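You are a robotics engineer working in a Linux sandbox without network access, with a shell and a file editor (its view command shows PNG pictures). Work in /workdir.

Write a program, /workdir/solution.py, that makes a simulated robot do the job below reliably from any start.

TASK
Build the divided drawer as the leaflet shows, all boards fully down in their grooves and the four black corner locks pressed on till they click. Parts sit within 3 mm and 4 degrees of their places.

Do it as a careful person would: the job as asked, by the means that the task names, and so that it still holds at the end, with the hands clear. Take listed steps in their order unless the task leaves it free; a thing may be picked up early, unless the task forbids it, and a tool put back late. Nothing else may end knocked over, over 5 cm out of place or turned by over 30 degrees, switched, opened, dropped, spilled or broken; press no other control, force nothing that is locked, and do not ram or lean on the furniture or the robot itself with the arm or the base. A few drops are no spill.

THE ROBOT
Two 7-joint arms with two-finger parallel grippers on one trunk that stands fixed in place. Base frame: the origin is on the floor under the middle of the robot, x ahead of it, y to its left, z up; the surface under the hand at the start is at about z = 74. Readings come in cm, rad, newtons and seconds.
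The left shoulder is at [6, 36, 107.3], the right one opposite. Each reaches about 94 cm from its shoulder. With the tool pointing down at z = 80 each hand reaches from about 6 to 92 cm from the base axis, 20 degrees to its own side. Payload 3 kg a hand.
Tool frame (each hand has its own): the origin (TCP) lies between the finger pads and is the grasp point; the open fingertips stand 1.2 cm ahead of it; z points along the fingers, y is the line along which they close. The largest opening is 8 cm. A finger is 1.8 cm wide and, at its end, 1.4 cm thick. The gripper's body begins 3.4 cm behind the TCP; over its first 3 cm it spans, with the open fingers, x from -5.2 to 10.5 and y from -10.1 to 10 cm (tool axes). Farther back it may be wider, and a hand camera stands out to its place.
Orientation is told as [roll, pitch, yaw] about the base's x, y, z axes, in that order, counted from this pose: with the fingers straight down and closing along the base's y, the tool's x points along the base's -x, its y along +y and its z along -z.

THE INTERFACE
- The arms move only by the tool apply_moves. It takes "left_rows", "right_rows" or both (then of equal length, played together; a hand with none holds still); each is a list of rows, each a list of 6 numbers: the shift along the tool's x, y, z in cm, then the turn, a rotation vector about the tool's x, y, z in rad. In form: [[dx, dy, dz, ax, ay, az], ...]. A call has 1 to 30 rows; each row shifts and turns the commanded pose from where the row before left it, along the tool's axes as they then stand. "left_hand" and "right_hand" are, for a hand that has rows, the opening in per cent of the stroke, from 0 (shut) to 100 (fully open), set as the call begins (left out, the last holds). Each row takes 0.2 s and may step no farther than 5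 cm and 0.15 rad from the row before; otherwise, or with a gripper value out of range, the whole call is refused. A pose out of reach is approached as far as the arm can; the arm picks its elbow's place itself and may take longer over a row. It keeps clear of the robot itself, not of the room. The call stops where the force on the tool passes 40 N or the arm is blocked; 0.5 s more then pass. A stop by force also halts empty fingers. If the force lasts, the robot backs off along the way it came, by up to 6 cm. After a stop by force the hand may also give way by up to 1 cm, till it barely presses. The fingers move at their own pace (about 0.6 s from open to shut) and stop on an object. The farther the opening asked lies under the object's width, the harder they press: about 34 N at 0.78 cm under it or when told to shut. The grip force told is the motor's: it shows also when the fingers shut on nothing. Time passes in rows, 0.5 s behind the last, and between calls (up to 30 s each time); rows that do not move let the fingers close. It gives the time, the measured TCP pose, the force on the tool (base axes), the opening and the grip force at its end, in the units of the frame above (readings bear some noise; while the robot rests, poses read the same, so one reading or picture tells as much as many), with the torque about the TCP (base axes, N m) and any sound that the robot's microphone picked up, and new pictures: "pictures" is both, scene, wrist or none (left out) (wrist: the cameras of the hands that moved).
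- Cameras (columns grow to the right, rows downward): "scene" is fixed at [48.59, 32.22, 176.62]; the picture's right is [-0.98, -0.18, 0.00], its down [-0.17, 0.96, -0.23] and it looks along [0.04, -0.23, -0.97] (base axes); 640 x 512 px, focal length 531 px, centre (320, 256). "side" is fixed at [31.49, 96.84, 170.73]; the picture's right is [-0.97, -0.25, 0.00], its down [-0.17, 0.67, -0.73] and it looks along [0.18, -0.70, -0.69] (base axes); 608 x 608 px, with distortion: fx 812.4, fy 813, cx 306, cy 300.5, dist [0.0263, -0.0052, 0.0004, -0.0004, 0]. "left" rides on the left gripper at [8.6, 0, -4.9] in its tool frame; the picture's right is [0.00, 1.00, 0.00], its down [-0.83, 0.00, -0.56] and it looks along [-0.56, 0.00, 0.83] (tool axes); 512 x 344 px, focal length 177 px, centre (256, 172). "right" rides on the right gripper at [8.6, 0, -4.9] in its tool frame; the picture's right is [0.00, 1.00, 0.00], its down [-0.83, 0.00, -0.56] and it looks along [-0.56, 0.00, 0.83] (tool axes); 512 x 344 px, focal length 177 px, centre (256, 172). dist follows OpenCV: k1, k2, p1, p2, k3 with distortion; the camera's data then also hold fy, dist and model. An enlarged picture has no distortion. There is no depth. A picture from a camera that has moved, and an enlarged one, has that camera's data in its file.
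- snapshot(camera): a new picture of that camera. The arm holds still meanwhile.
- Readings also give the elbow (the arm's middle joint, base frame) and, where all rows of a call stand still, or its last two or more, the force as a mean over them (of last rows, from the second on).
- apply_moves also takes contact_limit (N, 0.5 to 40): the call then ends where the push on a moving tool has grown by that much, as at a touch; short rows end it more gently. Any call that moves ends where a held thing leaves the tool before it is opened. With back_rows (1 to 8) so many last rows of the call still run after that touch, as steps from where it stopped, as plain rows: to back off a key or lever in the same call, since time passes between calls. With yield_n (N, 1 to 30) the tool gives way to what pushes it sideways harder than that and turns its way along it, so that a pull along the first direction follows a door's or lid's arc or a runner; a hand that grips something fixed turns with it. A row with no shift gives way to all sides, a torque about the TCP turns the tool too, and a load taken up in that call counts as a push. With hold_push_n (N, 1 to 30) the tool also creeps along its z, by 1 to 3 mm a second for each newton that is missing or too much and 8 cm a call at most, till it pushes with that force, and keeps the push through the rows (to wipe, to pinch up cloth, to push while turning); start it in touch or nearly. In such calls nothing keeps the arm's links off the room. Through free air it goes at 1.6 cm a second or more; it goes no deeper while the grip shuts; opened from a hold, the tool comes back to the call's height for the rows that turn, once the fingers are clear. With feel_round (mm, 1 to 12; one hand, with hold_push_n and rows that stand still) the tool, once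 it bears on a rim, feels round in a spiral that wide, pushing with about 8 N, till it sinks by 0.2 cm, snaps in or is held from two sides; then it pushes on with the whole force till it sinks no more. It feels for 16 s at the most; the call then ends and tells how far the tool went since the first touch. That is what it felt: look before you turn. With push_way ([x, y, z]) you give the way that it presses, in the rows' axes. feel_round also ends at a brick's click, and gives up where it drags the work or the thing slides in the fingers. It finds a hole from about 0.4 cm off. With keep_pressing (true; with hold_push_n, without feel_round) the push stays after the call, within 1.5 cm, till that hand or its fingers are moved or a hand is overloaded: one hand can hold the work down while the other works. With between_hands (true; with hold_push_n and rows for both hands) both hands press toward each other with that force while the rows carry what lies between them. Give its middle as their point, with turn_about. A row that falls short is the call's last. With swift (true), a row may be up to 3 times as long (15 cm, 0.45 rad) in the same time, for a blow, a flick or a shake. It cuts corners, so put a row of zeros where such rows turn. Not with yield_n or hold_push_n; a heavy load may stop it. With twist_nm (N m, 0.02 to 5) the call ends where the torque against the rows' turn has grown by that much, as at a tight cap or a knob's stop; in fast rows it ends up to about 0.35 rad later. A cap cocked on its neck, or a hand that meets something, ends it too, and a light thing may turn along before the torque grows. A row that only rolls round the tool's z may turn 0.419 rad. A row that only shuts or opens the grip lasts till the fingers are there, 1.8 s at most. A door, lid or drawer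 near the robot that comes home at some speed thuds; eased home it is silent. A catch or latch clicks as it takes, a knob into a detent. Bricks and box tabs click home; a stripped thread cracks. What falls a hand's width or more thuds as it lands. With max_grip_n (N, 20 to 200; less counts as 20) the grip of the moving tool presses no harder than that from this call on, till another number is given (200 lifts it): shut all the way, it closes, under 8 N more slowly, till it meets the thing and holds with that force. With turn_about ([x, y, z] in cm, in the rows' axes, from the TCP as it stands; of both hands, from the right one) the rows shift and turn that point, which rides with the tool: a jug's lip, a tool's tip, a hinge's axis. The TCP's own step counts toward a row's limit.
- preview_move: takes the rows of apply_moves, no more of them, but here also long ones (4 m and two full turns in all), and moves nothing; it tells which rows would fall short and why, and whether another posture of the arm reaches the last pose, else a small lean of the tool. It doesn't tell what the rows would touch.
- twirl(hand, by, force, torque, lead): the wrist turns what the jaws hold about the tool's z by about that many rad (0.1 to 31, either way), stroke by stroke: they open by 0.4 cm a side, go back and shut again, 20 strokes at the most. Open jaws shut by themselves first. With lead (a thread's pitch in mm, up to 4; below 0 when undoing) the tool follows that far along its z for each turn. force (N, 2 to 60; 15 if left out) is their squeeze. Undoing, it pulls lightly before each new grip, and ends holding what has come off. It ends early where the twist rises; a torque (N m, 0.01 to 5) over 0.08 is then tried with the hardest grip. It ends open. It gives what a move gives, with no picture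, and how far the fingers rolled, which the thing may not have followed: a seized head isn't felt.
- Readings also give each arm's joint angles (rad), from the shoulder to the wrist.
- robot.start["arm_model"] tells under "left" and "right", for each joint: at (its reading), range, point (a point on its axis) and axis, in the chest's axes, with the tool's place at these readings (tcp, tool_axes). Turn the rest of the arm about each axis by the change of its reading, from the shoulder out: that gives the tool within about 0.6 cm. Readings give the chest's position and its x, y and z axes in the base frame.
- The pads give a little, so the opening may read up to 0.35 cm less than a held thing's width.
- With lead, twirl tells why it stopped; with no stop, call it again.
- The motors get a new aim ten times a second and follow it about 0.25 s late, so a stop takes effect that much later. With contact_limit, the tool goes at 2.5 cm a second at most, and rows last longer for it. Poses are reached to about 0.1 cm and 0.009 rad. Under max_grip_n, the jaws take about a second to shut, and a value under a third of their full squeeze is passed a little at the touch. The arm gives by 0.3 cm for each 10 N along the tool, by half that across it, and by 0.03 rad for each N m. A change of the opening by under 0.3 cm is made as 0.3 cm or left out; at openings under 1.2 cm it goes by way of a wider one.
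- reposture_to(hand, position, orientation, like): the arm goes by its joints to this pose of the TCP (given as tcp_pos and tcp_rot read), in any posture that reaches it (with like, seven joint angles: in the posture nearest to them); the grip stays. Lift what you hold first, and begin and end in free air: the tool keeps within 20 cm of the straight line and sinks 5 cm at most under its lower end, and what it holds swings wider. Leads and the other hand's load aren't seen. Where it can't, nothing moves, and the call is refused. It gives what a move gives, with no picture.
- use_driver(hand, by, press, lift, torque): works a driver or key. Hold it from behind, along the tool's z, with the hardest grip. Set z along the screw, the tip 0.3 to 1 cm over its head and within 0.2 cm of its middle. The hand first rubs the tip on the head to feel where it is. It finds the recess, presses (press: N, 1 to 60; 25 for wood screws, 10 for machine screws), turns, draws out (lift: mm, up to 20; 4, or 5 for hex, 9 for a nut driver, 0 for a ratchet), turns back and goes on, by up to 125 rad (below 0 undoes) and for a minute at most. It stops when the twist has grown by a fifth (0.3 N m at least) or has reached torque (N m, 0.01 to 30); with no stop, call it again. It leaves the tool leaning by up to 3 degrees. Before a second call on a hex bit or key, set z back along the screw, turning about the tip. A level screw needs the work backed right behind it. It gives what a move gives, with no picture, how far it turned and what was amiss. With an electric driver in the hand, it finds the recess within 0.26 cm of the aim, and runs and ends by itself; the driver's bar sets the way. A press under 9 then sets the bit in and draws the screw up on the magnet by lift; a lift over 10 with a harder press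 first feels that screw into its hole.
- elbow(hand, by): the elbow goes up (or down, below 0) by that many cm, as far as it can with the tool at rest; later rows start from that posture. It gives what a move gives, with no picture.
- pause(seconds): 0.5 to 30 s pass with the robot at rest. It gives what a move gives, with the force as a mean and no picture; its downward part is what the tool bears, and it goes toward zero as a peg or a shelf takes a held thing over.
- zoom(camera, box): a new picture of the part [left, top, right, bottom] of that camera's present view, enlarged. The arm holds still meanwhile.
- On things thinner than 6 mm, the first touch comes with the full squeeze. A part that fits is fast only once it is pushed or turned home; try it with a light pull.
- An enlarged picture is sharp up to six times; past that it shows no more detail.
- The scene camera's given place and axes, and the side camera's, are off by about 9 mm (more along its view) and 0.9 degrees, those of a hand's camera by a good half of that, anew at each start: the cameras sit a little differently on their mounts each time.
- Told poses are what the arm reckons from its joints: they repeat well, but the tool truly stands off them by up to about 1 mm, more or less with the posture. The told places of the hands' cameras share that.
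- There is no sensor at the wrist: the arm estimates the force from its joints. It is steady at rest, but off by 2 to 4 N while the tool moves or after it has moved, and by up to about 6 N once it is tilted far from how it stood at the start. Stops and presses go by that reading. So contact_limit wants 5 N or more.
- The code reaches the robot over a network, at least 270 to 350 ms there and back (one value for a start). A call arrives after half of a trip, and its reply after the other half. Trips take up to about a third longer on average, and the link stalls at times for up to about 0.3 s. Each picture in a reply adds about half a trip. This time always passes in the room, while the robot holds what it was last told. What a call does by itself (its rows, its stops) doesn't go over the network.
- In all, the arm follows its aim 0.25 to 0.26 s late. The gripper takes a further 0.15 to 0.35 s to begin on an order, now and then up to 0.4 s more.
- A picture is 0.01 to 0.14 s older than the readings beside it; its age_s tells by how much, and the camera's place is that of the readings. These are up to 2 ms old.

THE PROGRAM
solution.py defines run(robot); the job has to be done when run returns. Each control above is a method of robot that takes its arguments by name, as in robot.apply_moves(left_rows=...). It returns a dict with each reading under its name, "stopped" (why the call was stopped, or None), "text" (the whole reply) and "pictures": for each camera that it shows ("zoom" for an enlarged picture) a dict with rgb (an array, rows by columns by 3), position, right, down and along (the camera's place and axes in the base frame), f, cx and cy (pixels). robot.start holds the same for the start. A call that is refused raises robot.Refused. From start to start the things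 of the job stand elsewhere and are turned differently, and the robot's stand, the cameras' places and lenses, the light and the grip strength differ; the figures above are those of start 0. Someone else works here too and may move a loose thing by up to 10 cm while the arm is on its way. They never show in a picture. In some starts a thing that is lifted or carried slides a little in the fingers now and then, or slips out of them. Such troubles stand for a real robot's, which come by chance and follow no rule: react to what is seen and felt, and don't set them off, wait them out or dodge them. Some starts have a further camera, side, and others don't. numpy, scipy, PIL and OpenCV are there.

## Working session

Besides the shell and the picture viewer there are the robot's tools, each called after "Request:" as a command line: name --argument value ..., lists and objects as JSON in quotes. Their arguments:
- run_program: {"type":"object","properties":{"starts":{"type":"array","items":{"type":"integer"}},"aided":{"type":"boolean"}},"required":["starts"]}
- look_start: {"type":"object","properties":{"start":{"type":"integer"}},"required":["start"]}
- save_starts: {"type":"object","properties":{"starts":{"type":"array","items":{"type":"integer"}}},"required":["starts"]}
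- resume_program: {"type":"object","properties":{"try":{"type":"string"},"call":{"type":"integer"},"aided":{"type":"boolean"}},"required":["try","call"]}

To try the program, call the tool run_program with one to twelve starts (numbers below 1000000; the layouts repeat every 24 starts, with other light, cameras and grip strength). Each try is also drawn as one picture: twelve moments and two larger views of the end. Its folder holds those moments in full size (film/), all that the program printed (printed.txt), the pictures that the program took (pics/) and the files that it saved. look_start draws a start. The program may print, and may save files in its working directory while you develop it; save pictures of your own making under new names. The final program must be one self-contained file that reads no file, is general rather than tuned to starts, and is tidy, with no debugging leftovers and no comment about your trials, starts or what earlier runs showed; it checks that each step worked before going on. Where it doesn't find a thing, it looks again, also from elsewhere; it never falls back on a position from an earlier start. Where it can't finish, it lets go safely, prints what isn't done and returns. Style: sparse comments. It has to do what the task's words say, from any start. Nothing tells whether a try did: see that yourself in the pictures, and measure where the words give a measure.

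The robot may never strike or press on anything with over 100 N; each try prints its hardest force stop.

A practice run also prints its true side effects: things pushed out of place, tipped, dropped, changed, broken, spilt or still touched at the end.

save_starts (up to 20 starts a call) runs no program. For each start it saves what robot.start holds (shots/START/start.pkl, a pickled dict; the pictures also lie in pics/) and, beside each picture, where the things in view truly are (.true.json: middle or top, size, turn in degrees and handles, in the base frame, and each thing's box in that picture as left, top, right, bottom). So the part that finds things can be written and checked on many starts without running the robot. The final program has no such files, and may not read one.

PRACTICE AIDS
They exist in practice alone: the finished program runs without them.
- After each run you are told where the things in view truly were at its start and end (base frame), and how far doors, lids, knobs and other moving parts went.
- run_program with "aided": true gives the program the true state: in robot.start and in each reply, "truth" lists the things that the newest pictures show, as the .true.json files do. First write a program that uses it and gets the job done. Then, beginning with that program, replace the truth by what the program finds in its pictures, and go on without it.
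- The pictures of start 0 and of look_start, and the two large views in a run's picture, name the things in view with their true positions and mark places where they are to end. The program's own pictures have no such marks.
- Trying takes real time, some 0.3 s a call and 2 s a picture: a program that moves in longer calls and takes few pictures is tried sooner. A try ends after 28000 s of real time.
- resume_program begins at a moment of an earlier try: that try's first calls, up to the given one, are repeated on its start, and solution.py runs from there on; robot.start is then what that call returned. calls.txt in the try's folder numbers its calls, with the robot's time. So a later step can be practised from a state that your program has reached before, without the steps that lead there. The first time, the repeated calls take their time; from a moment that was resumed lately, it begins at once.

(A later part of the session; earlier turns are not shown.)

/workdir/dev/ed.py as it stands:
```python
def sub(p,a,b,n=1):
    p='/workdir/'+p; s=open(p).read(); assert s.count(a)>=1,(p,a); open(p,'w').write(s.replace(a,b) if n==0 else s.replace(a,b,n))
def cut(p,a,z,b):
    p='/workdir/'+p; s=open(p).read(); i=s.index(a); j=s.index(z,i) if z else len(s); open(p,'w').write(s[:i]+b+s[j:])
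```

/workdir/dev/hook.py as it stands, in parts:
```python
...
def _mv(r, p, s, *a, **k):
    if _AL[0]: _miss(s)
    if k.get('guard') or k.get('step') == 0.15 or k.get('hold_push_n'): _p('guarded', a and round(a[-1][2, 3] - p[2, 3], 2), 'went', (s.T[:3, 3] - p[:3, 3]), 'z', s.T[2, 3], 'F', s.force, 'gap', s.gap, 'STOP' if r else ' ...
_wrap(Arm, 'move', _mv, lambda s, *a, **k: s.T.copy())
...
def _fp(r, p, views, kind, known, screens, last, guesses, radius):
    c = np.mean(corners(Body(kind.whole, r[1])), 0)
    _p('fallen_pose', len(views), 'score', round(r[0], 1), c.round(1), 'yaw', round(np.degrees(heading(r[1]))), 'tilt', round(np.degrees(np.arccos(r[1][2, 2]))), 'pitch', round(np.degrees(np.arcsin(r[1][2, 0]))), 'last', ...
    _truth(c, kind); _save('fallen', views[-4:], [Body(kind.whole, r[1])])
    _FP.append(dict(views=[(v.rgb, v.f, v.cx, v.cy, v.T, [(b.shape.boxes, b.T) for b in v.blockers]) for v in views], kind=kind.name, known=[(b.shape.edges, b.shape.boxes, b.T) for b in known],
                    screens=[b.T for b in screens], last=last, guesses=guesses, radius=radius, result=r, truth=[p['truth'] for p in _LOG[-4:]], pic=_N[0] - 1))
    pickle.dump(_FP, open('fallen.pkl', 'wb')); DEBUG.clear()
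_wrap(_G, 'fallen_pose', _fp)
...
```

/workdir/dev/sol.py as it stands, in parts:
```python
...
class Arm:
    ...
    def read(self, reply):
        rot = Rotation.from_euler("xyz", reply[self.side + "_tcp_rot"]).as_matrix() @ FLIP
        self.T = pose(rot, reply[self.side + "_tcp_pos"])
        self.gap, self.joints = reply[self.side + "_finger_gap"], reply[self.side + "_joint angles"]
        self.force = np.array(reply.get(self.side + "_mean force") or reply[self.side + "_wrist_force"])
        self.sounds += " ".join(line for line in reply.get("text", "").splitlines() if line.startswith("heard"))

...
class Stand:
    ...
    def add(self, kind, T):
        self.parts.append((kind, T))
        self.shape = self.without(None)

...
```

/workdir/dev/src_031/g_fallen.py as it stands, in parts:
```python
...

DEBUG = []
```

```bash
cd /workdir; python3 - <<'E'
import pickle,numpy as np
np.set_printoptions(precision=2,suppress=True)
L=pickle.load(open('runs/032_start94/log.pkl','rb'))
for i,p in enumerate(L):
    if 26<=p['call']<=62:
        tr=p['truth']; tr=tr['things'] if isinstance(tr,dict) else tr or []
        print(p['call'],p['cam'],p['tool']['left'][0][:3,3],p['tool']['left'][1],[(t['name'],t['centre'],t['yaw']) for t in tr if 'front' in t['name'] or 'base' in t['name']])
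E
sed -n '40,47p' runs/032_start94/calls.txt | cut -c1-250; cat runs/032_start94/printed.txt
```

```text
26 left [67.52  4.19 91.89] 8.0 [('drawer front', [71.5, 24.8, 77.6], 180.0), ('drawer base', [73.2, -6.4, 77.4], -90.0)]
29 left [76.37 23.86 86.19] 3.06 [('drawer front', [71.5, 24.8, 77.6], 180.0), ('drawer base', [73.2, -6.4, 77.4], -90.0)]
35 left [60.35 -1.52 86.04] 1.8 [('drawer front', [59.4, -6.4, 84.5], -90.0), ('drawer base', [73.2, -6.4, 77.4], -90.0)]
36 left [60.35 -1.52 86.04] 1.8 [('drawer front', [59.4, -6.4, 84.5], -90.0), ('drawer base', [73.2, -6.4, 77.4], -90.0)]
39 left [60.3  -1.67 83.73] 1.8 [('drawer front', [59.3, -6.5, 82.1], -90.0), ('drawer base', [73.2, -6.5, 77.4], -90.0)]
40 left [60.3  -1.67 83.73] 1.8 [('drawer front', [59.4, -6.5, 82.2], -90.0), ('drawer base', [73.2, -6.5, 77.4], -90.0)]
45 left [49.42 -1.53 85.75] 3.1 [('drawer front', [59.4, -6.5, 77.1], -90.0), ('drawer base', [73.3, -6.4, 77.4], -90.0)]
48 left [69.37 -2.12 91.49] 3.1 [('drawer front', [59.4, -6.5, 77.1], -90.0), ('drawer base', [73.3, -6.4, 77.4], -90.0)]
50 left [ 58.38 -10.26  96.45] 3.1 [('drawer front', [59.4, -6.5, 77.1], -90.0), ('drawer base', [73.3, -6.4, 77.4], -90.0)]
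52 left [48.72 -2.22 94.01] 3.1 [('drawer front', [59.4, -6.5, 77.1], -90.0), ('drawer base', [73.3, -6.4, 77.4], -90.0)]
54 left [ 51.75 -10.81  91.38] 3.1 [('drawer front', [59.4, -6.5, 77.1], -90.0), ('drawer base', [73.3, -6.4, 77.4], -90.0)]
56 left [60.33 -1.58 85.8 ] 3.1 [('drawer front', [59.4, -6.5, 77.1], -90.0), ('drawer base', [73.3, -6.4, 77.4], -90.0)]
40 132.2 s zoom
41 137.1 s apply_moves
42 138.5 s apply_moves
43 139.9 s apply_moves
44 143.1 s apply_moves
45 143.4 s snapshot
46 145.6 s apply_moves
47 149.9 s apply_moves
```

```bash
cd /workdir; sed -n '1,494p' src/g_fallen.py
```

```text
# ---------------------------------------------------------------- finding a board that fell

class Fallen(Body):
    """A board that lies or leans somewhere; if it is still in its slot, with its holder and its place there."""

    def __init__(self, kind, T, holder=None, slot=None):
        super().__init__(kind.whole, T)
        self.kind, self.holder, self.slot = kind, holder, slot


class Clue:
    """A view, set against the known bodies: which of their edges it shows, and which straight edges besides."""

    ANGLES, REACH = 360, 700

    def __init__(self, view, known, screens, centre, radius):
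        self.view, self.eye = view, view.T[:3, 3]
        marks = [m for m in (Marks(view, b, [o for o in known if o is not b], 2.5) for b in known) if len(m)]
        uv, self.normals = (np.concatenate([np.full((1, 2), -9.0)] + [m.place()[k] for m in marks]) for k in (0, 1))
        self.tree = cKDTree(uv)
        self.points = np.concatenate([np.zeros((0, 3))] + [apply(m.body.T, m.points) for m in marks])
        self.support = np.concatenate([np.zeros(0)] + [m.support() for m in marks])

        pixels, (slant, weight) = view.ridges()[:, :2], view.ridges()[:, 2:].T
        spots = view.onto(pixels, centre[2])
        keep = ((np.linalg.norm(spots - centre, axis=1) < radius) & view.bare(spots, screens)
                & ~self.explains(pixels, np.c_[np.cos(slant), np.sin(slant)]))
        self.rest = view.only(keep)

        bins = (np.rint(slant[keep] * self.ANGLES / np.pi).astype(int)[:, None] + np.arange(-14, 15)) % self.ANGLES
        u, v = (pixels[keep] - (view.cx, view.cy)).T[..., None]
        offsets = np.rint(u * np.cos(bins * np.pi / self.ANGLES) + v * np.sin(bins * np.pi / self.ANGLES)).astype(int)
        length = weight[keep] * view.project(spots[keep])[1][:, 2] / view.f / np.maximum(abs(np.cos(slant)), abs(np.sin(slant)))[keep]
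        self.lines = np.zeros((self.ANGLES, 2 * self.REACH), np.float32)
        np.add.at(self.lines, (bins, offsets + self.REACH), length[:, None])
        self.lines = ndimage.correlate1d(self.lines, [0.7, 1, 0.7])
        self.blurred = ndimage.maximum_filter(self.lines, 3)

    def explains(self, uv, normals):
        distance, nearest = self.tree.query(uv)
        return (distance < 2.2) & (abs((normals * self.normals[nearest]).sum(1)) > 0.96)

    def planes(self, count):
        """The normals of the planes through the eye and the longest straight edges."""
        peaks = np.argwhere((self.lines >= ndimage.maximum_filter(self.lines, (9, 5))) & (self.lines > 3))
        angle, offset = peaks[np.argsort(-self.lines[tuple(peaks.T)])[:count]].T
        angle = angle * np.pi / self.ANGLES
        return unit(np.c_[np.cos(angle), np.sin(angle), (self.REACH - offset) / self.view.f]) @ self.view.T[:3, :3].T

    def length_on(self, points, directions):
        """How many cm of unexplained edge lie on each line."""
        n = np.cross(points - self.eye, directions) @ self.view.T[:3, :3]
        bins = np.rint(np.arctan2(n[..., 1], n[..., 0]) * self.ANGLES / np.pi).astype(int)
        offset = -self.view.f * n[..., 2] / np.hypot(n[..., 0], n[..., 1]) * (1 - 2 * (bins // self.ANGLES % 2))
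        return self.blurred[bins % self.ANGLES, np.clip(np.rint(offset).astype(int) + self.REACH, 0, 2 * self.REACH - 1)]

    def evidence(self, body, known):
        """How much better the picture is explained with the body than without it."""
        m, gain = Marks(self.view, body, known), 0.0
        if len(m):
            gain = ((m.support() - 0.35) * ~self.explains(*m.place()[:2])).sum()
        return gain - (self.support - 0.35)[hidden(self.points, self.eye, [body])].sum() / 2


def distinct(scores, places, gap, count):
    """The indices of the best scores whose places (sets of points) lie apart."""
    chosen, scores = [], np.array(scores, float)
    while len(chosen) < count and len(scores) and scores.max() > 0:
        chosen.append(scores.argmax())
        scores[np.linalg.norm(places - places[chosen[-1]], axis=-1).max(-1) < gap] = 0
    return chosen


def long_edges(clues, kind, centre, along, radius):
    """Lines in space on which several views show an edge, as points near the centre and directions."""
    points, directions = [], []
    for a, b in itertools.combinations(clues, 2):
        first, second = (n.reshape(-1, 3) for n in np.broadcast_arrays(a.planes(30)[:, None], b.planes(30)[None]))
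        d = np.cross(first, second)
        first, second, d = (x[np.linalg.norm(d, axis=1) > 0.17] for x in (first, second, d))
        p = np.linalg.solve(np.stack([first, second, d], 1), np.c_[first @ a.eye, second @ b.eye, d @ centre][..., None])[..., 0]
        points.append(p)
        directions.append(unit(d) * np.where(d @ along < 0, -1, 1)[:, None])
    p, d = np.concatenate(points), np.concatenate(directions)
    near = (np.linalg.norm(p - centre, axis=1) < radius) & (abs(p[:, 2] - TABLE - 6) < 6.5) & (abs(d[:, 2]) < 0.7)
    scores = near * sum(np.minimum(clue.length_on(p, d), kind.length) for clue in clues)
    best = distinct(scores, np.stack([p - 10 * d, p + 10 * d], 1), 0.3, 60)
    return p[best], d[best]


def sections(clues, kind, points, directions):
    """Poses of a board that has one of the lines for an edge and further edges where the views show some."""
    angles = np.arange(120) * np.pi / 60
    line, angle, side = (x.ravel() for x in np.meshgrid(np.arange(len(points)), angles, (-1, 1)))
    x = directions[line]
    level = unit(np.cross(UP, x))
    y = level * np.cos(angle)[:, None] + np.cross(x, level) * np.sin(angle)[:, None]
    z = np.cross(x, y)
    middle = points[line] + y * side[:, None] * kind.thickness / 2 + z * kind.height / 2
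    scores = np.zeros(len(x))
    for clue, j, k in itertools.product(clues, (-1, 1), (-1, 1)):
        edge = middle + y * j * kind.thickness / 2 + z * k * kind.height / 2
        sight = unit(clue.eye - edge)
        faces = np.c_[j * (sight * y).sum(1) * kind.height, k * (sight * z).sum(1) * kind.thickness]
        clear = np.where(faces.min(1) < 0, faces.max(1) > 0, np.minimum(1, faces.min(1) / 0.4))
        scores += clear * (edge[:, 2] > TABLE - 0.4) * (np.minimum(clue.length_on(edge, x), kind.length) - 4)
    scores *= middle[:, 2] - (abs(y[:, 2]) * kind.thickness + abs(z[:, 2]) * kind.height) / 2 > TABLE - 0.6
    upper = z * np.where(z @ (0.3, 0.2, 1) < 0, -1, 1)[:, None] * kind.height / 2
    best = distinct(scores, np.stack([middle + s * 10 * x + t * upper for s in (-1, 1) for t in (-1, 1)], 1), 0.7, 24)
    return [pose(np.c_[x[i], y[i], z[i]], middle[i] - z[i] * kind.height / 2) for i in best]


def fallen_pose(views, kind, known, screens, last, guesses, radius):
    """The likeliest pose of a board near where it was last, and the evidence for it in each view."""
    centre = last[:3, 3] * (1, 1, 0) + UP * (TABLE + 3)
    clues = [Clue(view, known, screens, centre, radius + kind.length / 2) for view in views]
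    flat = pose(turn([np.pi / 2, 0, 0]))
    lying, rests = kind.whole.at(flat), [clue.rest for clue in clues]
    for T in sections(clues, kind, *long_edges(clues, kind, centre, last[:3, 0], radius)):
        for frame in (T, T @ rolled(np.pi, kind.height / 2)):
            guesses = guesses + [search(rests, lying, [frame @ inv(flat)], (span(radius, 0.25), [0], [0]), 0.25)[0] @ flat]
    best = (-np.inf, last)
    for guess in guesses:
        if clearance(apply(guess, kind.whole.skin()), known) > -0.7:
            body = Body(kind.whole, guess, [0.5, 0.3, 0.3, 0.1, 0.03, 0.03])
            fit(views, [body], known)
            room = clearance(apply(body.T, kind.whole.skin()), known + [Body(TRUNK, np.eye(4))])
            score = np.mean([clue.evidence(body, known) for clue in clues])
            score -= 40 * max(0, abs(room) - 0.2) + 2 * np.linalg.norm(untwist(inv(last) @ body.T)[3:])
            DEBUG.append((score, room, body.T, guess))
            best = max(best, (score, body.T), key=lambda b: b[0])
    return best


def knocked(views, holder, part, others):
    """The pose of a board that leans in its slot, or None if it stands upright."""
    kind, slot = part
    found = []
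    for lean in span(0.3, 0.1):
        body = Body(kind.shape, holder.T @ slot @ rolled(lean, 0.7), [0.3, 0.05, 0.03, 0.03, 0.003, 0.01])
        score = fit(views, [body], others + [Body(holder.without(part), holder.T)])
        leans = abs(body.T[2, 1]) > 0.06
        found.append((score - 0.12 * leans, body.T if leans else None))
    score, T = max(found, key=lambda f: f[0])
    return T if score > 0.3 else None


def views_about(bench, arm, T):
    """Pictures of the place under a board's pose, from both of its sides and from above."""
    place = levelled(T, TABLE + 3)
    area = apply(place, list(itertools.product((-17, 0, 17), (-8, 0, 8), [0])))
    bench.ready(arm)
    for eye in apply(place, [(4, -17, 20), (-4, -6, 25), (4, 6, 25), (-4, 17, 20)]):
        goal = bench.viewpoint(arm, eye, area)
        if goal is not None:
            bench.travel(arm, goal)
            yield arm.look()


def review(bench, views, centre):
    """Sees where the stands near a place are now, and which of their boards were knocked."""
    for board in list(bench.fallen):
        if board.holder and np.linalg.norm((board.T[:3, 3] - centre)[:2]) < 22:
            bench.fallen.remove(board)
            board.holder.add(board.kind, board.slot)
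    for stand in bench.stands():
        if np.linalg.norm((stand.T[:3, 3] - centre)[:2]) < 30:
            score, T = home_in(views, stand.shape, stand.T, bench.stands(stand) + bench.fallen, within=0.6)
            if score < 0.55:
                score, T = max([(score + 0.05, T)] + locate(views[1:3], stand.shape, stand.T, (11, 11), 0.5, bench.stands(stand), count=2),
                               key=lambda f: f[0])
            if score > 0.3:
                stand.T = T
    for holder in bench.holders:
        for part in holder.parts:
            if np.linalg.norm(((holder.T @ part[1])[:3, 3] - centre)[:2]) < 24:
                T = knocked(views, holder, part, bench.stands(holder) + bench.fallen)
                if T is not None:
                    holder.remove(part)
                    bench.fallen.append(Fallen(part[0], T, holder, part[1]))


def seek_board(bench, kind, last, seats):
    """Finds a board that got lost. Returns its pose."""
    for arm in bench.arms:
        if not arm.parked:
            arm.lower(-5, 2.0)
    views, score, T = [], -np.inf, last
    for radius, arm in zip((12, 16, 24), sorted(bench.arms, key=lambda a: a.parked) + [None]):
        if arm is None:
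            views.append(zoom(bench.robot, bench.clear_scene(), last[:3, 3] + [(-30, -30, 0), (30, 30, 0), (30, -30, 0), (-30, 30, 0)], 3))
        else:
            views += views_about(bench, arm, last)
        if len(views) < 3:
            continue
        review(bench, views, last[:3, 3])
        slots = [h.T @ planar(0, y, SHELF, end) for h, (row, _, _) in zip(bench.holders, HOLDERS) for k, y in row if k is kind for end in (0, np.pi)]
        guesses = [G for G in slots + [bench.drawer.T @ seat for seat in seats] if apart(raised(G, 4), last, board_ends(kind)) < 12]
        score, T = fallen_pose(views, kind, bench.stands() + bench.fallen, bench.leaflets, last, guesses, radius)
        if score > 22:
            break
    if score < 5:
        raise Trouble(f"the {kind.name} isn't to be seen")
    return T


# ---------------------------------------------------------------- taking up a board that fell

Hold = namedtuple("Hold", "cost side T")


def any_holds(kind):
    """Holds that don't lead straight to the seat, from any of a board's four sides."""
    for side, end, offset, tilt in itertools.product(range(4), (0, np.pi), np.arange(0, kind.length / 2 - 0.8, 1.5), (0, -0.25, 0.25, 0.5)):
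        surface = (kind.height + (kind.thickness if side % 2 else kind.height)) / 2
        for rank, reach in enumerate((1.6, 1.0, 0.48) if side % 2 else (2.7, 1.8, 1.1)):
            cost = (9 + 6 * (side == 2) + 0.25 * abs(offset - 6) + 0.4 * kind.thickness * max(0, offset - 6) + 2 * abs(tilt)
                    + rank * (0.3 + kind.thickness))
            yield Hold(cost, side, rolled(side * np.pi / 2, kind.height / 2) @ board_hold(end, offset, surface + 1.2 - reach, tilt))


def seating_holds(bench, arm, kind, seats):
    """The holds with which this arm can seat a board."""
    holds = [Hold(cost + min(seating(bench, arm, kind, bench.drawer.T @ seat @ T) for seat in seats), 0, T)
             for cost, T in board_holds(kind)]
    return [hold for hold in holds if np.isfinite(hold.cost)]


class Rescue:
    """A way to take up a fallen board. With some lean, the tool comes down more upright than the board."""

    def __init__(self, arm, board, cost, side, hold, lean):
        kind = board.kind
        self.arm, self.board, self.opening = arm, board, None
        self.width = kind.height if side % 2 else kind.thickness
        self.enter = pose(turn([lean, 0, 0]) @ hold[:3, :3], hold[:3, 3]) @ planar(0, 0, side % 2 * abs(np.sin(lean)) * kind.height / 2)
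        self.leave = self.enter if side % 2 else rolled(lean, kind.height * side / 2) @ hold
        self.hold = self.enter if side % 2 else hold
        self.way_out = UP if side % 2 else (board.T @ self.leave @ inv(hold))[:3, 2] * (1 - side)
        T = board.T @ self.enter
        self.cost = np.inf
        if T[2, 2] < -0.6:
            self.cost = (cost + (3 + 5 * (side % 2)) * abs(lean) + 5 * (1 + T[2, 2]) + 0.5 * arm.parked + 3 * bool(board.holder)
                         + arm.strain(T, T @ planar(0, 0, -6), raised(T, 8)))

    def weigh_room(self, bench):
        rest, T = bench.things(self.board), self.board.T @ self.enter
        near = rest + [self.board, Body(TRUNK, np.eye(4))]
        beside, self.opening = max((round(min(0.3, clearance(apply(T, fingers(self.width + room).skin()), near)), 2), self.width + room)
                                   for room in (0.8, 1.3, 1.8))
        if beside > 0.03:
            beside = min(beside, clearance(apply(T @ planar(0, 0, -1.5), fingers(self.opening).skin()), near))
        above = 0 if beside <= 0.03 else min(self.arm.room(P, PALM.skin(), rest) for P in (T, self.board.T @ self.leave))
        self.cost += 10 * max(0, 0.3 - beside) + 8 * max(0, 0.6 - above) if above > 0.15 else np.inf


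def easiest_rescue(bench, boards, holds, limit=np.inf):
    return cheapest(bench, (Rescue(arm, board, cost, side, hold, lean) for arm in bench.arms for cost, side, hold in holds[arm]
                            for board in boards if cost < limit and board.T[2] @ hold[:, 2] < -0.3
                            for lean in (0, -0.3, 0.3, -0.55, 0.55)), limit)


class Drag:
    """A way to shift a board with the shut fingertips, which press on its face or push at its end."""

    def __init__(self, cost, arm, board, spots, yaw, tilt, presses):
        self.arm, self.board, self.presses = arm, board, presses
        self.way = [tool_pose(spot, yaw, tilt) @ planar(0.9 * np.sign(tilt), 0, -1.2) for spot in spots]
        self.cost = cost + 2 * abs(tilt) + 0.5 * arm.parked + arm.strain(*self.way, raised(self.way[0], 8))

    def weigh_room(self, bench):
        rest, way = bench.things(self.board), self.arm.steps(self.way, 2.0)
        beside = clearance(np.concatenate([apply(T, fingers(0).skin()) for T in way]), rest)
        above = 0 if beside < 0.1 else min(self.arm.room(T, PALM.skin(), rest) for T in way[::2] + way[-1:])
        self.cost += 2 * max(0, 0.6 - beside) + 4 * max(0, 0.6 - above) if above > 0.1 else np.inf


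def drags(bench, board):
    """Poses to which a board can be shifted, each with the ways to do it."""
    kind, (along, normal, upward) = board.kind, board.T[:3, :3].T
    across, flat = unit(np.cross(UP, along)), abs(normal[2]) > 0.94
    middle, skin = apply(board.T, (0, 0, kind.height / 2)), apply(raised(board.T, 0.15), kind.whole.skin())
    hands = list(itertools.product(bench.arms, heading(board.T) + np.arange(4) * np.pi / 2, (0, 0.2, -0.2, 0.4, -0.4)))
    shifts = [(0, by) for by in (-3.5, 3.5, -6, 6, -9, 9)]
    if flat:
        shifts += [(by, 0) for by in (-1.5, 1.5, -3, 3)] + list(itertools.product((-1.5, 1.5), (-6, 6, -9, 9)))
    for aside, ahead in shifts:
        way = np.array([0 * along, across * aside, across * aside + along * ahead])
        passed = np.concatenate([skin + way[1] + along * ahead * share for share in (0.3, 0.6, 1)])
        if clearance(passed, [t for t in bench.things(board) if t not in bench.holders]) < -0.2:
            continue
        cost = 0.15 * (abs(aside) + abs(ahead)) + 3 * (clearance(passed, bench.holders) < -0.2)
        spots = [(cost + 1 + 0.1 * abs(x) + abs(y), middle + UP * kind.thickness / 2 + along * x + across * y + way, True)
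                 for x in ((-1, 0, 1) if aside else span(9, 3)) for y in (0, -0.8, 0.8) if flat]
        for y, sunk in itertools.product(span(kind.height / 2 - 0.4, 0.9), (0.8, 0)) if not aside else ():
            end = middle + upward * y - np.sign(ahead) * along * (kind.length / 2 + 1.9)
            end[2] = max(TABLE + 0.15, end[2] - kind.thickness / 2 - sunk)
            spots.append((cost + 0.4 * abs(y) + 0.5 * (not sunk), [end, end + along * (ahead + 0.5 * np.sign(ahead))], False))
        yield shifted(board.T, way[2]), [Drag(extra, arm, board, path, yaw, tilt, presses)
                                         for extra, path, presses in spots for arm, yaw, tilt in hands]


def easiest_drag(bench, boards, holds, limit):
    """The drag after which a board is easiest to take up or, failing that, has an end freest; within a limit of cost."""
    best = None
    for board in boards:
        here = board.T
        for goal, ways in list(drags(bench, board)):
            drag = cheapest(bench, ways, min(limit, 12))
            if drag is None:
                continue
            board.T = goal
            rescue = easiest_rescue(bench, [board], holds, limit - drag.cost)
            board.T = here
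            ends = apply(levelled(goal, TABLE + 5), board_ends(board.kind))
            free = max(clearance([end], bench.things(board)) for end in ends)
            cost = drag.cost + (rescue.cost if rescue else 50 - 2 * free)
            if cost < limit:
                best, limit = drag, cost
    return best


def drag_board(bench, drag):
    arm, board, start = drag.arm, drag.board, drag.way[0]
    bench.ready(arm)
    bench.travel(arm, raised(start, 3), 0)
    arm.align(raised(start, 3), np.eye(4), 0, (0.15, 0.15))
    touches = arm.lower(arm.T[2, 3] - start[2, 3] + 0.5 * drag.presses, 0.4, guard=6)
    if arm.T[2, 3] < start[2, 3] + 0.4:
        if touches:
            arm.lower(0.12 if drag.presses else -0.25, 0.25)
        arm.move(*(shifted(arm.T, (T - start)[:3, 3]) for T in drag.way[1:]), step=0.4, guard=16)
    arm.shunned.append(start)
    bench.fallen.remove(board)
    raise Lost(board.kind, shifted(board.T, (arm.T - start)[:3, 3] * (1, 1, 0)))


def take_fallen(bench, rescue):
    arm, board, kind = rescue.arm, rescue.board, rescue.board.kind
    for hand in sorted(bench.arms, key=lambda a: a is arm):
        if not hand.lens.quality:
            bench.ready(hand)
    bench.travel(arm, board.T @ rescue.enter @ planar(0, 0, -6), rescue.opening)
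    bench.fallen.remove(board)
    seen = Body(kind.whole, board.T, [0.2, 0.1, 0.1, 0.02, 0.005, 0.005])
    if fit([arm.look()], [seen], bench.things()) < 0.35 * arm.lens.quality:
        raise Lost(kind, board.T)
    grasp = seen.T @ rescue.enter
    arm.move(grasp @ planar(0, 0, -2.5), step=1.5)
    arm.align(grasp @ planar(0, 0, -2.5), np.eye(4), 8, (0.15, 0.15))
    if arm.move(grasp @ planar(0, 0, 0.2), step=0.4, guard=7):
        arm.move(arm.T @ planar(0, 0, -0.08))
    if apart(arm.T, grasp, (0, 0, 0)) < 0.6:
        hold = inv(seen.T) @ arm.T
        if rescue.leave is not rescue.enter:
            arm.move(arm.T @ inv(rescue.enter) @ rescue.leave, step=0.5, guard=12)
        arm.move(opening=0)
        if -0.45 < arm.gap - rescue.width < 0.6:
            arm.load = Load(kind, inv(pose(rescue.hold[:3, :3], hold[:3, 3])), arm.T)
            arm.move(shifted(arm.T, 3 * rescue.way_out), step=0.6, guard=25)
            return
        arm.release(rescue.opening)
    arm.shunned.append(grasp)
    arm.move(arm.T @ planar(0, 0, -4), step=1.5)
    raise Lost(kind, board.T)


class Handover:
    """A board's pose in the air, and the hold by which the other hand takes it there."""

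    def __init__(self, cost, giver, taker, T, side, hold):
        self.giver, self.taker, self.T, self.hold = giver, taker, T, hold
        self.give, self.take = T @ inv(giver.load.T), T @ hold
        self.width = giver.load.kind.height if side % 2 else giver.load.kind.thickness
        self.opening, self.cost = min(self.width + 3, Arm.STROKE), np.inf
        spread = giver.sign * (self.give - self.take)[1] @ (0, 0, -Arm.WRIST_BACK, 1)
        if self.take[2, 2] < -0.6 and spread > 8:
            self.cost = cost + taker.strain(self.take, self.take @ planar(0, 0, -8)) + 0.1 * max(0, 30 - spread)

    def weigh_room(self, bench):
        tall = self.giver.bodies(self.give) + bench.leaflets
        room = self.taker.room(self.take, self.taker.skin(self.opening), tall)
        room = min(room, self.giver.room(self.give, self.giver.skin(), bench.leaflets))
        self.cost += 2 * max(0, 3.5 - room) if room > 1.5 else np.inf


def beside_hand(giver, holds):
    """Those of the holds that the giver's hand leaves free."""
    kind, given = giver.load.kind, inv(giver.load.T)
    skin = np.r_[PALM.skin(), fingers(kind.thickness + 3).skin()]
    return (hold for hold in holds if hold.side != 2 and abs(hold.T[0, 3] - given[0, 3]) > 7
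            and clearance(apply(hold.T, skin), [Body(PALM, given)]) > 1.5)


def handover_places(bench, giver):
    """Poses in the air at which the giver can offer its board, as (cost, pose)."""
    kind, given, places = giver.load.kind, inv(giver.load.T), []
    for x, y, yaw, roll in itertools.product((0, -9), span(42, 14), np.arange(12) * np.pi / 6, np.arange(8) * np.pi / 4):
        middle = apply(bench.drawer.level(), (x, y, bench.cruise() - TABLE + 6.5 - kind.height / 2))
        T = planar(*middle, yaw) @ rolled(roll, kind.height / 2)
        if (T @ given)[2, 2] < -0.6:
            places.append((giver.strain(T @ given, T @ given @ planar(0, 0, -8)) + 0.05 * abs(y) + 0.15 * abs(x), T))
    return [place for place in places if np.isfinite(place[0])]


def easiest_handover(bench, giver, taker, holds, places=None):
    holds = list(itertools.islice(beside_hand(giver, sorted(holds, key=lambda h: h.cost)), 40))
    if holds and places is None:
        places = handover_places(bench, giver)
    return cheapest(bench, (Handover(first + second, giver, taker, T, side, hold)
                            for second, side, hold in holds for first, T in places))


def next_handover(bench, giver, taker, seats):
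    """A handover to a hold for seating, or to one from which there is such a handover, or else to one far out."""
    kind, places, spare = giver.load.kind, handover_places(bench, giver), None
    plan = easiest_handover(bench, giver, taker, seating_holds(bench, taker, kind, seats), places)
    if plan is not None:
        return plan
    back = seating_holds(bench, giver, kind, seats)
    holds = sorted(any_holds(kind), key=lambda h: h.cost + 3 * (h.side % 2) - 0.7 * abs(apply(h.T, (0, 0, -Arm.WRIST_BACK))[0]))
    for hold in itertools.islice(beside_hand(giver, holds), 150):
        plan = easiest_handover(bench, giver, taker, [hold], places)
        if plan is not None:
            later = copy.copy(taker)
            later.load, later.gap = Load(kind, inv(plan.hold), None), plan.width
            if not back or easiest_handover(bench, later, giver, back):
                return plan
            spare = spare or plan
    return spare


def hand_over(bench, plan):
    """Passes the board to the other hand, if it sits in the fingers as known."""
    giver, taker, load = plan.giver, plan.taker, plan.giver.load
    bench.travel(giver, plan.give)
    bench.wake(taker)
    ready = plan.take @ planar(0, 0, -6)
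    way = bench.route(taker, taker.T, ready @ planar(0, 0, -4), taker.skin(plan.opening))[1]
    if not taker.reaches(*way, plan.take) or taker.move(*way, ready, opening=plan.opening):
        taker.shunned.append(plan.take)
        return
    views, found = [taker.look()], []
    frames = [giver.T @ twist([0, 0, 0, 0, angle, 0]) @ load.T for angle in span(0.6, 0.02)]
    for guess in [giver.T @ load.T] + search(views, load.kind.whole, frames, ([0], [0], [0]), 0.3, 2):
        body = Body(load.kind.whole, guess, [0.3, 0.2, 0.2, 0.06, 0.03, 0.03])
        found.append((fit(views, [body], giver.bodies(giver.T)) - 0.02 * apart(guess, plan.T, board_ends(load.kind)), body.T))
    score, T = max(found, key=lambda f: f[0])
    if score > 0.4 * taker.lens.quality:
        load.T = inv(giver.T) @ T
    take = giver.T @ load.T @ plan.hold
    if apart(take, plan.take, (0, 0, 0)) > 2:
        return
    stopped = taker.move(take @ planar(0, 0, -3), take, step=0.6, guard=8)
    if not stopped:
        taker.move(opening=0)
    giver.move()
    if stopped or not -0.45 < taker.gap - plan.width < 0.6:
        taker.release(plan.opening)
        taker.move(ready, step=1.5)
        taker.shunned.append(plan.take)
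        return
    taker.load = Load(load.kind, inv(plan.hold), taker.T)
    giver.release(min(giver.gap + 2.5, Arm.STROKE))
    giver.move(giver.T @ planar(0, 0, -10), step=2.0)


def fetch_fallen(bench, kind, seats):
    """Takes up a fallen board and passes it on till a hand can seat it. Returns that hand."""
    with_room(bench, lambda: min((hold for arm in bench.arms for hold in seating_holds(bench, arm, kind, seats)),
                                 key=lambda hold: hold.cost, default=None), 5)
    boards = [board for board in bench.fallen if board.kind is kind]
    holds = {arm: [*seating_holds(bench, arm, kind, seats), *any_holds(kind)] for arm in bench.arms}
    rescue = easiest_rescue(bench, boards, holds)
    if rescue is None or rescue.cost > 16:
        drag = easiest_drag(bench, boards, holds, rescue.cost - 2 if rescue else np.inf)
        if drag is not None:
            drag_board(bench, drag)
    if rescue is None:
        raise Trouble(f"no hand can take up the fallen {kind.name}")
    take_fallen(bench, rescue)
    for _ in range(6):
        giver, taker = sorted(bench.arms, key=lambda arm: arm.load is None)
        hold = inv(giver.load.T)
        if (any(apart(hold, usual, np.eye(3) * 3) < 0.75 for _, usual in board_holds(kind))
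                and any(np.isfinite(seating(bench, giver, kind, bench.drawer.T @ seat @ hold)) for seat in seats)):
            return giver
        plan = next_handover(bench, giver, taker, seats)
        if plan is None:
            break
        hand_over(bench, plan)
    raise Trouble(f"the fallen {kind.name} can't be turned upright")
```

```bash
cd /workdir; sed -n '1,25p;133,162p;208,272p' src/e_bench.py; sed -n '1,15p' src/c_vision.py; sed -n '/^def clearance/,$p' src/c_vision.py
```

```text
# ---------------------------------------------------------------- the work place

class Stand:
    """The drawer or a holder, with the parts in it as (kind, pose in its frame)."""

    def __init__(self, name, bare, parts=()):
        self.name, self.bare, self.parts = name, bare, list(parts)
        self.T = self.home = self.sigma = None
        self.shape = self.without(None)

    def without(self, part):
        return sum((p[0].shape.at(p[1]) for p in self.parts if p is not part), self.bare)

    def add(self, kind, T):
        self.parts.append((kind, T))
        self.shape = self.without(None)

    def remove(self, part):
        self.parts = [p for p in self.parts if p is not part]
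        self.shape = self.without(None)

    def level(self):
        return levelled(self.T, self.T[2, 3])


    def aside(self, arm, T, offsets):
        """The easiest free pose beside T along the tool's y, far rather than near, or T itself."""
        choices = [(arm.strain(T @ planar(0, y)) - 0.2 * abs(y), T @ planar(0, y)) for y in offsets]
        found = self.first_free(arm, sorted((c for c in choices if np.isfinite(c[0])), key=lambda c: c[0]))
        return T if found is None else found

    def viewpoint(self, arm, eye, points):
        """A pose that brings the camera as near to eye as the arm can and shows the points, or None."""
        inward, choices = (arm.shoulder - eye) * (1, 1, 0), []
        for yaw, tilt, pull in itertools.product(np.arange(18) * np.pi / 9, (0.1, 0.45), range(0, 25, 4)):
            T = tool_pose(eye + pull * inward / np.linalg.norm(inward), yaw, tilt)
            T = shifted(T, T[:3, 3] - (T @ arm.eye.T)[:3, 3])
            cost = arm.strain(T) + 0.25 * pull + 8 * (1 - arm.sees(T, points)) + 0.3 * abs(sum(arm.roll(T)) - sum(arm.roll(arm.T)))
            if cost < 11:
                choices.append((cost, T))
        return self.first_free(arm, sorted(choices, key=lambda c: c[0]))

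    def lookout(self, arm, points, height, yaw, screens=()):
        """A pose near this yaw from which the camera shows the points past the screens, or None."""
        choices = [(cost + 0.2 * abs(sum(arm.roll(T)) - yaw), T) for cost, T in self.vantages(arm, points, [height], (0.1, 0.45))
                   if not hidden(points, (T @ arm.eye.T)[:3, 3], screens).any()]
        return self.first_free(arm, sorted(choices, key=lambda f: f[0]))

    def overlook(self, arm, points, height=40):
        """A picture of the points from well above, or None if this hand can't get one."""
        T = self.lookout(arm, points, height, sum(arm.roll(arm.T)))
        if T is None:
            return None
        self.travel(arm, T)
        return arm.look()
    def wide_views(self):
        """Pictures of the whole table, first by the fixed camera, then by the hands."""
        yield self.clear_scene()
        for arm in self.arms:
            for x, y in ((58, 10), (55, 45)):
                view = self.overlook(arm, np.array([[x, arm.sign * y, TABLE]]), 48)
                if view is not None:
                    yield view

    def find(self, stand, views=()):
        """Looks for a stand all over the table."""
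        others, best = self.stands(stand), (0.45, None)
        for seen in itertools.chain([views] if views else [], ([view] for view in self.wide_views())):
            rough = not all(view.lens.quality for view in seen)
            for view in seen[:3]:
                found = locate([view], stand.shape, planar(62, 0, TABLE), (38, 78), np.pi, others, 3.0 * rough, 6)
                if not rough:
                    found = [home_in(seen, stand.shape, T @ planar(0, 0, 0, a), others) for _, T in found[:2] for a in (0, np.pi)]
                best = max([best, *found], key=lambda f: f[0])
                if best[1] is not None and best[0] > 0.88 * np.mean([v.lens.quality or 0.5 for v in seen]):
                    stand.T = levelled(best[1], TABLE)
                    return
        if best[1] is None:
            raise Trouble(f"the {stand.name} isn't to be seen")
        stand.T = levelled(best[1], TABLE)

    def find_leaflets(self, views):
        """Finds the stands with white sheets that face the robot."""
        self.leaflets, others = [], self.stands()
        guesses = [T for view in views for _, T in locate([view], LEAFLET, planar(80, 0, TABLE), (40, 80), 1.3, others)]
        for score, T in sorted((home_in(views, LEAFLET, T, others) for T in guesses), key=lambda f: -f[0]):
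            sheet = apply(T, [(-9.6 + 0.578 * z, y, z + 0.7) for z in range(2, 25, 3) for y in range(-19, 20, 3)])
            colours = np.concatenate([v.sample(v.project(sheet[v.shows(sheet)])[0], v.rgb) / self.table(v)
                                      for v in views if v.shows(sheet).any()] or [np.zeros((1, 3))])
            room = min(clearance(apply(other.T, other.shape.skin()), [Body(LEAFLET, T)]) for other in others + self.leaflets)
            new = all(apart(T, other.T, (0, 0, 0)) > 15 for other in self.leaflets)
            if score > 0.35 and (colours.min(1) > 1.1).mean() > 0.35 and room > -0.3 and new:
                self.leaflets.append(Body(LEAFLET, T))

    def table(self, view):
        """The table's colour in a picture, taken round the drawer."""
        spots = apply(self.drawer.T, [(x, y, 0) for x in (-20, -18, -16, 15.5, 17) for y in range(-36, 30, 3)])
        spots = spots[view.shows(spots)]
        spots = spots[~hidden(spots, view.T[:3, 3], self.things() + view.blockers)]
        if len(spots) > 10:
            self.table_colour = np.median(view.sample(view.project(spots)[0], view.rgb), axis=0) + 1.0
        return np.full(3, 140.0) if self.table_colour is None else self.table_colour

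    def survey(self):
        for arm in self.arms:
            arm.move(shifted(arm.T, (-8, 0, max(0, TABLE + 38 - arm.T[2, 3]))))
        scene = self.clear_scene()
        self.find(self.drawer, [scene])
        self.find_leaflets([scene])
        views = self.ready(self.nearest_arms(self.drawer.T[:3, 3])[0])
        self.drawer.home = self.drawer.level()
        quality = calibrate([scene], Body(BASE, self.drawer.T), self.lens)
        if quality > 0.35:
            self.lens.quality = quality
            views.insert(0, scene)
        for holder in self.holders:
            self.find(holder, views)
        fit([scene], [Body(s.shape, s.T) for s in self.stands()], lenses=[self.lens], reach=(0.6, 0.4, 0.3, 0.2))
        self.find_leaflets(views)

# ---------------------------------------------------------------- fitting shapes to pictures

SLANTS = 12


class Lens:
    """How a camera truly sits against its told place, and how well shapes agree with its pictures then."""

    def __init__(self, shift, angle):
        self.T = np.eye(4)
        self.home = np.eye(4)
        self.sigma = np.repeat([shift, angle], 3)
        self.quality = None


def clearance(points, bodies):
    """The least distance from the points to the bodies; below zero inside one."""
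    least = 5.0
    for body in bodies:
        low, high = body.shape.boxes[:, 0], body.shape.boxes[:, 1]
        p = apply(inv(body.T), points)
        p = p[((p > low.min(0) - least) & (p < high.max(0) + least)).all(1)][:, None]
        if len(p):
            out = np.maximum(low - p, p - high)
            least = min(least, (np.linalg.norm(np.maximum(out, 0), axis=2) + np.minimum(out.max(2), 0)).min())
    return least
```

```bash
cd /workdir; python3 - <<'E'
exec(open('dev/ed.py').read())
p='src/g_fallen.py'
sub(p,"            DEBUG.append((score, room, body.T, guess))\n","")
sub(p,"DEBUG = []\n\n\n","") if "DEBUG = []\n\n\n" in open('/workdir/'+p).read() else sub(p,"DEBUG = []\n","")
sub('dev/hook.py',"; DEBUG.clear()","")
sub('dev/hook.py',"or k.get('step') == 0.15","or k.get('step') == 0.15 or k.get('step') == 0.3")
E
tail -c 300 src/g_fallen.py | cat -A | tail -5; grep -n "\.spread\|\.home\b" src/*.py | cut -c1-120; awk 'length>130{print FILENAME":"FNR": "$0}' src/*.py; awk 'length>120' src/*.py | wc -l
python3 - <<'E'
import ast,re,collections
s=''.join(open(f).read() for f in sorted(__import__('glob').glob('/workdir/src/*.py')))
t=ast.parse(s); words=collections.Counter(re.findall(r'[A-Za-z_]\w*',s))
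names=set()
for n in ast.walk(t):
    if isinstance(n,(ast.FunctionDef,ast.ClassDef)): names.add(n.name)
    if isinstance(n,ast.Name) and isinstance(n.ctx,ast.Store): names.add(n.id)
    if isinstance(n,ast.Attribute) and isinstance(n.ctx,ast.Store): names.add(n.attr)
    if isinstance(n,ast.arg): names.add(n.arg)
print([n for n in names if words[n]<2])
for f in ast.walk(t):
    if isinstance(f,ast.FunctionDef):
        st={n.id for n in ast.walk(f) if isinstance(n,ast.Name) and isinstance(n.ctx,ast.Store)}|{a.arg for a in f.args.args}
        ld={n.id for n in ast.walk(f) if isinstance(n,ast.Name) and isinstance(n.ctx,ast.Load)}
        u=st-ld-{'_','self'}
        if u: print(f.name,u)
E
```

```text
                if arm.load:$
                    lost = put_back(bench, arm)$
    raise Trouble(f"the {kind.name} doesn't get fully down")$
$
$
src/c_vision.py:11:        self.home = np.eye(4)
src/c_vision.py:20:        self.shape, self.T, self.home = shape, T.copy(), T.copy()
src/c_vision.py:232:            g[s] += untwist(inv(thing.home) @ thing.T) / thing.sigma ** 2
src/c_vision.py:247:        thing.spread = spread[slot[id(thing)]]
src/e_bench.py:8:        self.T = self.home = self.sigma = None
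src/e_bench.py:263:        self.drawer.home = self.drawer.level()
src/e_bench.py:292:            stand.home = stand.level()
src/f_boards.py:104:        shift = planar(-pull - apply(inv(drawer.home), drawer.T[:3, 3])[0], 0)
src/f_boards.py:128:        shift = -pull - apply(inv(drawer.home), here[:3, 3])[0]
src/b_shapes.py:36:                 grid = np.array(list(itertools.product(*(np.linspace(a, b, int((b - a) / pitch) + 2) for a, b in zip(low, high)))))
src/c_vision.py:317:     rough = search(views, shape, turned(T, angle, grain / 12), (span(within[0], grain), span(within[1], grain), [0]), grain, 12 * count)
src/e_bench.py:145:             cost = arm.strain(T) + 0.25 * pull + 8 * (1 - arm.sees(T, points)) + 0.3 * abs(sum(arm.roll(T)) - sum(arm.roll(arm.T)))
src/e_bench.py:191:             found = [f for view in views for f in locate([view], self.drawer.shape, self.drawer.T, (11, 11), 0.3, depth=1.2, count=2)]
src/f_boards.py:189:     way = [planar(-0.15 * low, 0, z) @ slanted for z in (HOVER, RIM - 0.7, RIM - 0.7)] + [planar(0.12 * low, 0, RIM - 0.7) @ slanted] * 2
src/g_fallen.py:33:         length = weight[keep] * view.project(spots[keep])[1][:, 2] / view.f / np.maximum(abs(np.cos(slant)), abs(np.sin(slant)))[keep]
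src/g_fallen.py:169:                 score, T = max([(score + 0.05, T)] + locate(views[1:3], stand.shape, stand.T, (11, 11), 0.5, bench.stands(stand), count=2),
src/g_fallen.py:190:             views.append(zoom(bench.robot, bench.clear_scene(), last[:3, 3] + [(-30, -30, 0), (30, 30, 0), (30, -30, 0), (-30, 30, 0)], 3))
src/g_fallen.py:196:         slots = [h.T @ planar(0, y, SHELF, end) for h, (row, _, _) in zip(bench.holders, HOLDERS) for k, y in row if k is kind for end in (0, np.pi)]
src/g_fallen.py:197:         guesses = [G for G in slots + [bench.drawer.T @ seat for seat in seats] if apart(raised(G, 4), last, board_ends(kind)) < 12]
src/g_fallen.py:213:     for side, end, offset, tilt in itertools.product(range(4), (0, np.pi), np.arange(0, kind.length / 2 - 0.8, 1.5), (0, -0.25, 0.25, 0.5)):
src/g_fallen.py:218:             yield Hold(cost, side, rolled(side * np.pi / 2, kind.height / 2) @ board_hold(end, offset, surface + 1.2 - reach, tilt))
src/g_fallen.py:235:         self.enter = pose(turn([lean, 0, 0]) @ hold[:3, :3], hold[:3, 3]) @ planar(0, 0, side % 2 * abs(np.sin(lean)) * kind.height / 2)
src/g_fallen.py:248:         beside, self.opening = max((round(min(0.3, clearance(apply(T, fingers(self.width + room).skin()), near)), 2), self.width + room)
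src/h_locks.py:142:     sight = apply(bench.drawer.T, [(x, y, RIM) for x in span(11, 2.75) for y in span(14, 3.5) if np.hypot(x - stud[0], y - stud[1]) < 16])
53
['run', '__len__', '__add__']
carry_out {'kind', 'seats'}
```

```bash
cd /workdir; awk 'length>120 && length<=130{print FILENAME":"FNR":"$0}' src/*.py | sed 's/^src\///'
```

```text
b_shapes.py:87:        shape += grooved(-11.2, 13.6, s * 14.4, s * 13.2, 0, RIM, narrow_grooves(CROSSINGS) + [(11.8, 1.3, 1.54, 1.54, 0.4)])
b_shapes.py:168:WRIST = np.array([(5.6 * np.cos(a), y, 5.6 * np.sin(a)) for a in np.arange(24) * np.pi / 12 for y in np.arange(-6, 13.5, 1.2)])
b_shapes.py:170:              + [[(6 - a, y - b, 50), (6 + a, y + b, 116)] for y in (-36, 36) for a, b in ((12, 6), (9.5, 9.5), (6, 12))])
c_vision.py:57:        rays = np.concatenate([(uv - (self.cx, self.cy)) / self.f, np.ones(uv.shape[:-1] + (1,))], -1) @ self.T[:3, :3].T
c_vision.py:64:        out = cv2.remap(self.tone if image is None else image, grid, None, cv2.INTER_LINEAR, borderMode=cv2.BORDER_REPLICATE)
c_vision.py:319:    return sorted((home_in(views, shape, guess, others, 2 * grain, depth) for guess in rough), key=lambda found: -found[0])
d_arm.py:51:        return pose(np.c_[side, self.sign * np.cross(T[:3, 2], side), T[:3, 2]], self.shoulder + out - self.WRIST_OFFSET * side)
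d_arm.py:80:            count = int(np.ceil(max(np.linalg.norm(b[:3, 3] - a[:3, 3]) / step, angle / min(0.13, step / 25), 1) - 1e-6))
d_arm.py:121:                return self.read(self.robot.reposture_to(hand=self.side, position=T[:3, 3].tolist(), orientation=angles.tolist(),
e_bench.py:37:        self.holders = [Stand("holder", holder_shape(*h), [(kind, planar(0, y, SHELF)) for kind, y in h[0]]) for h in HOLDERS]
e_bench.py:60:        tall = self.leaflets + [body for other in self.arms if other is not arm and other.load for body in other.bodies(other.T)]
e_bench.py:120:            T = tool_pose(centre + ray * height / ray[2] - eye[:3, 3] + pull * inward / np.linalg.norm(inward), yaw, tilt)
e_bench.py:152:        choices = [(cost + 0.2 * abs(sum(arm.roll(T)) - yaw), T) for cost, T in self.vantages(arm, points, [height], (0.1, 0.45))
e_bench.py:183:                T = self.first_free(arm, [(cost + 0.3 * abs(arm.roll(T)[1] - (quarter + 0.5) * 1.4), T) for cost, T in choices
e_bench.py:225:                    found = [home_in(seen, stand.shape, T @ planar(0, 0, 0, a), others) for _, T in found[:2] for a in (0, np.pi)]
e_bench.py:242:            room = min(clearance(apply(other.T, other.shape.skin()), [Body(LEAFLET, T)]) for other in others + self.leaflets)
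e_bench.py:274:        """Updates a stand's place from a hand's pictures, or looks for it anew. Tells whether it was about where known."""
f_boards.py:33:    return cost + cramp(arm, put, kind.thickness + FINGER_ROOM, bench.stands() + bench.leaflets) if np.isfinite(cost) else cost
f_boards.py:50:        cost, self.opening = min((cramp(self.arm, self.pick, kind.thickness + room, rest) + extra, kind.thickness + room)
f_boards.py:144:    sides, ends = (Shape(shape.edges[keep], shape.boxes) for keep in (way[:, 0] > 1, (way[:, 0] < 1) & (way[:, 1] > 0.1)))
f_boards.py:183:    """A board's poses, from over the rim to well inside its grooves, against its seat but with heights over the table."""
f_boards.py:264:    for guess in [drawer.T @ seat] + search(views, kind.shape, frames, (span(0.45, 0.15), [0], span(2.7, 0.15)), 0.15, 3):
g_fallen.py:55:        return self.blurred[bins % self.ANGLES, np.clip(np.rint(offset).astype(int) + self.REACH, 0, 2 * self.REACH - 1)]
g_fallen.py:81:        p = np.linalg.solve(np.stack([first, second, d], 1), np.c_[first @ a.eye, second @ b.eye, d @ centre][..., None])[..., 0]
g_fallen.py:121:            guesses = guesses + [search(rests, lying, [frame @ inv(flat)], (span(radius, 0.25), [0], [0]), 0.25)[0] @ flat]
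g_fallen.py:216:            cost = (9 + 6 * (side == 2) + 0.25 * abs(offset - 6) + 0.4 * kind.thickness * max(0, offset - 6) + 2 * abs(tilt)
g_fallen.py:242:            self.cost = (cost + (3 + 5 * (side % 2)) * abs(lean) + 5 * (1 + T[2, 2]) + 0.5 * arm.parked + 3 * bool(board.holder)
g_fallen.py:252:        above = 0 if beside <= 0.03 else min(self.arm.room(P, PALM.skin(), rest) for P in (T, self.board.T @ self.leave))
g_fallen.py:257:    return cheapest(bench, (Rescue(arm, board, cost, side, hold, lean) for arm in bench.arms for cost, side, hold in holds[arm]
g_fallen.py:292:        spots = [(cost + 1 + 0.1 * abs(x) + abs(y), middle + UP * kind.thickness / 2 + along * x + across * y + way, True)
g_fallen.py:297:            spots.append((cost + 0.4 * abs(y) + 0.5 * (not sunk), [end, end + along * (ahead + 0.5 * np.sign(ahead))], False))
g_fallen.py:303:    """The drag after which a board is easiest to take up or, failing that, has an end freest; within a limit of cost."""
g_fallen.py:397:    for x, y, yaw, roll in itertools.product((0, -9), span(42, 14), np.arange(12) * np.pi / 6, np.arange(8) * np.pi / 4):
g_fallen.py:420:    holds = sorted(any_holds(kind), key=lambda h: h.cost + 3 * (h.side % 2) - 0.7 * abs(apply(h.T, (0, 0, -Arm.WRIST_BACK))[0]))
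g_fallen.py:446:        found.append((fit(views, [body], giver.bodies(giver.T)) - 0.02 * apart(guess, plan.T, board_ends(load.kind)), body.T))
h_locks.py:28:    beside = [(mean(bright * bare, ring & (sector == k)) + 0.1) / (mean(bare, ring & (sector == k)) + 0.1) for k in range(8)]
h_locks.py:164:        spots = sorted(free_spots(bench, pictures), key=lambda p: max(np.linalg.norm(a.shoulder - p) for a in bench.arms))
h_locks.py:238:             for end, offset, tilt, depth in itertools.product((0, np.pi), (-2.8, -8.4), (0.05, 0.25, 0.45), (1.5, 1.05, 0.6))]
```

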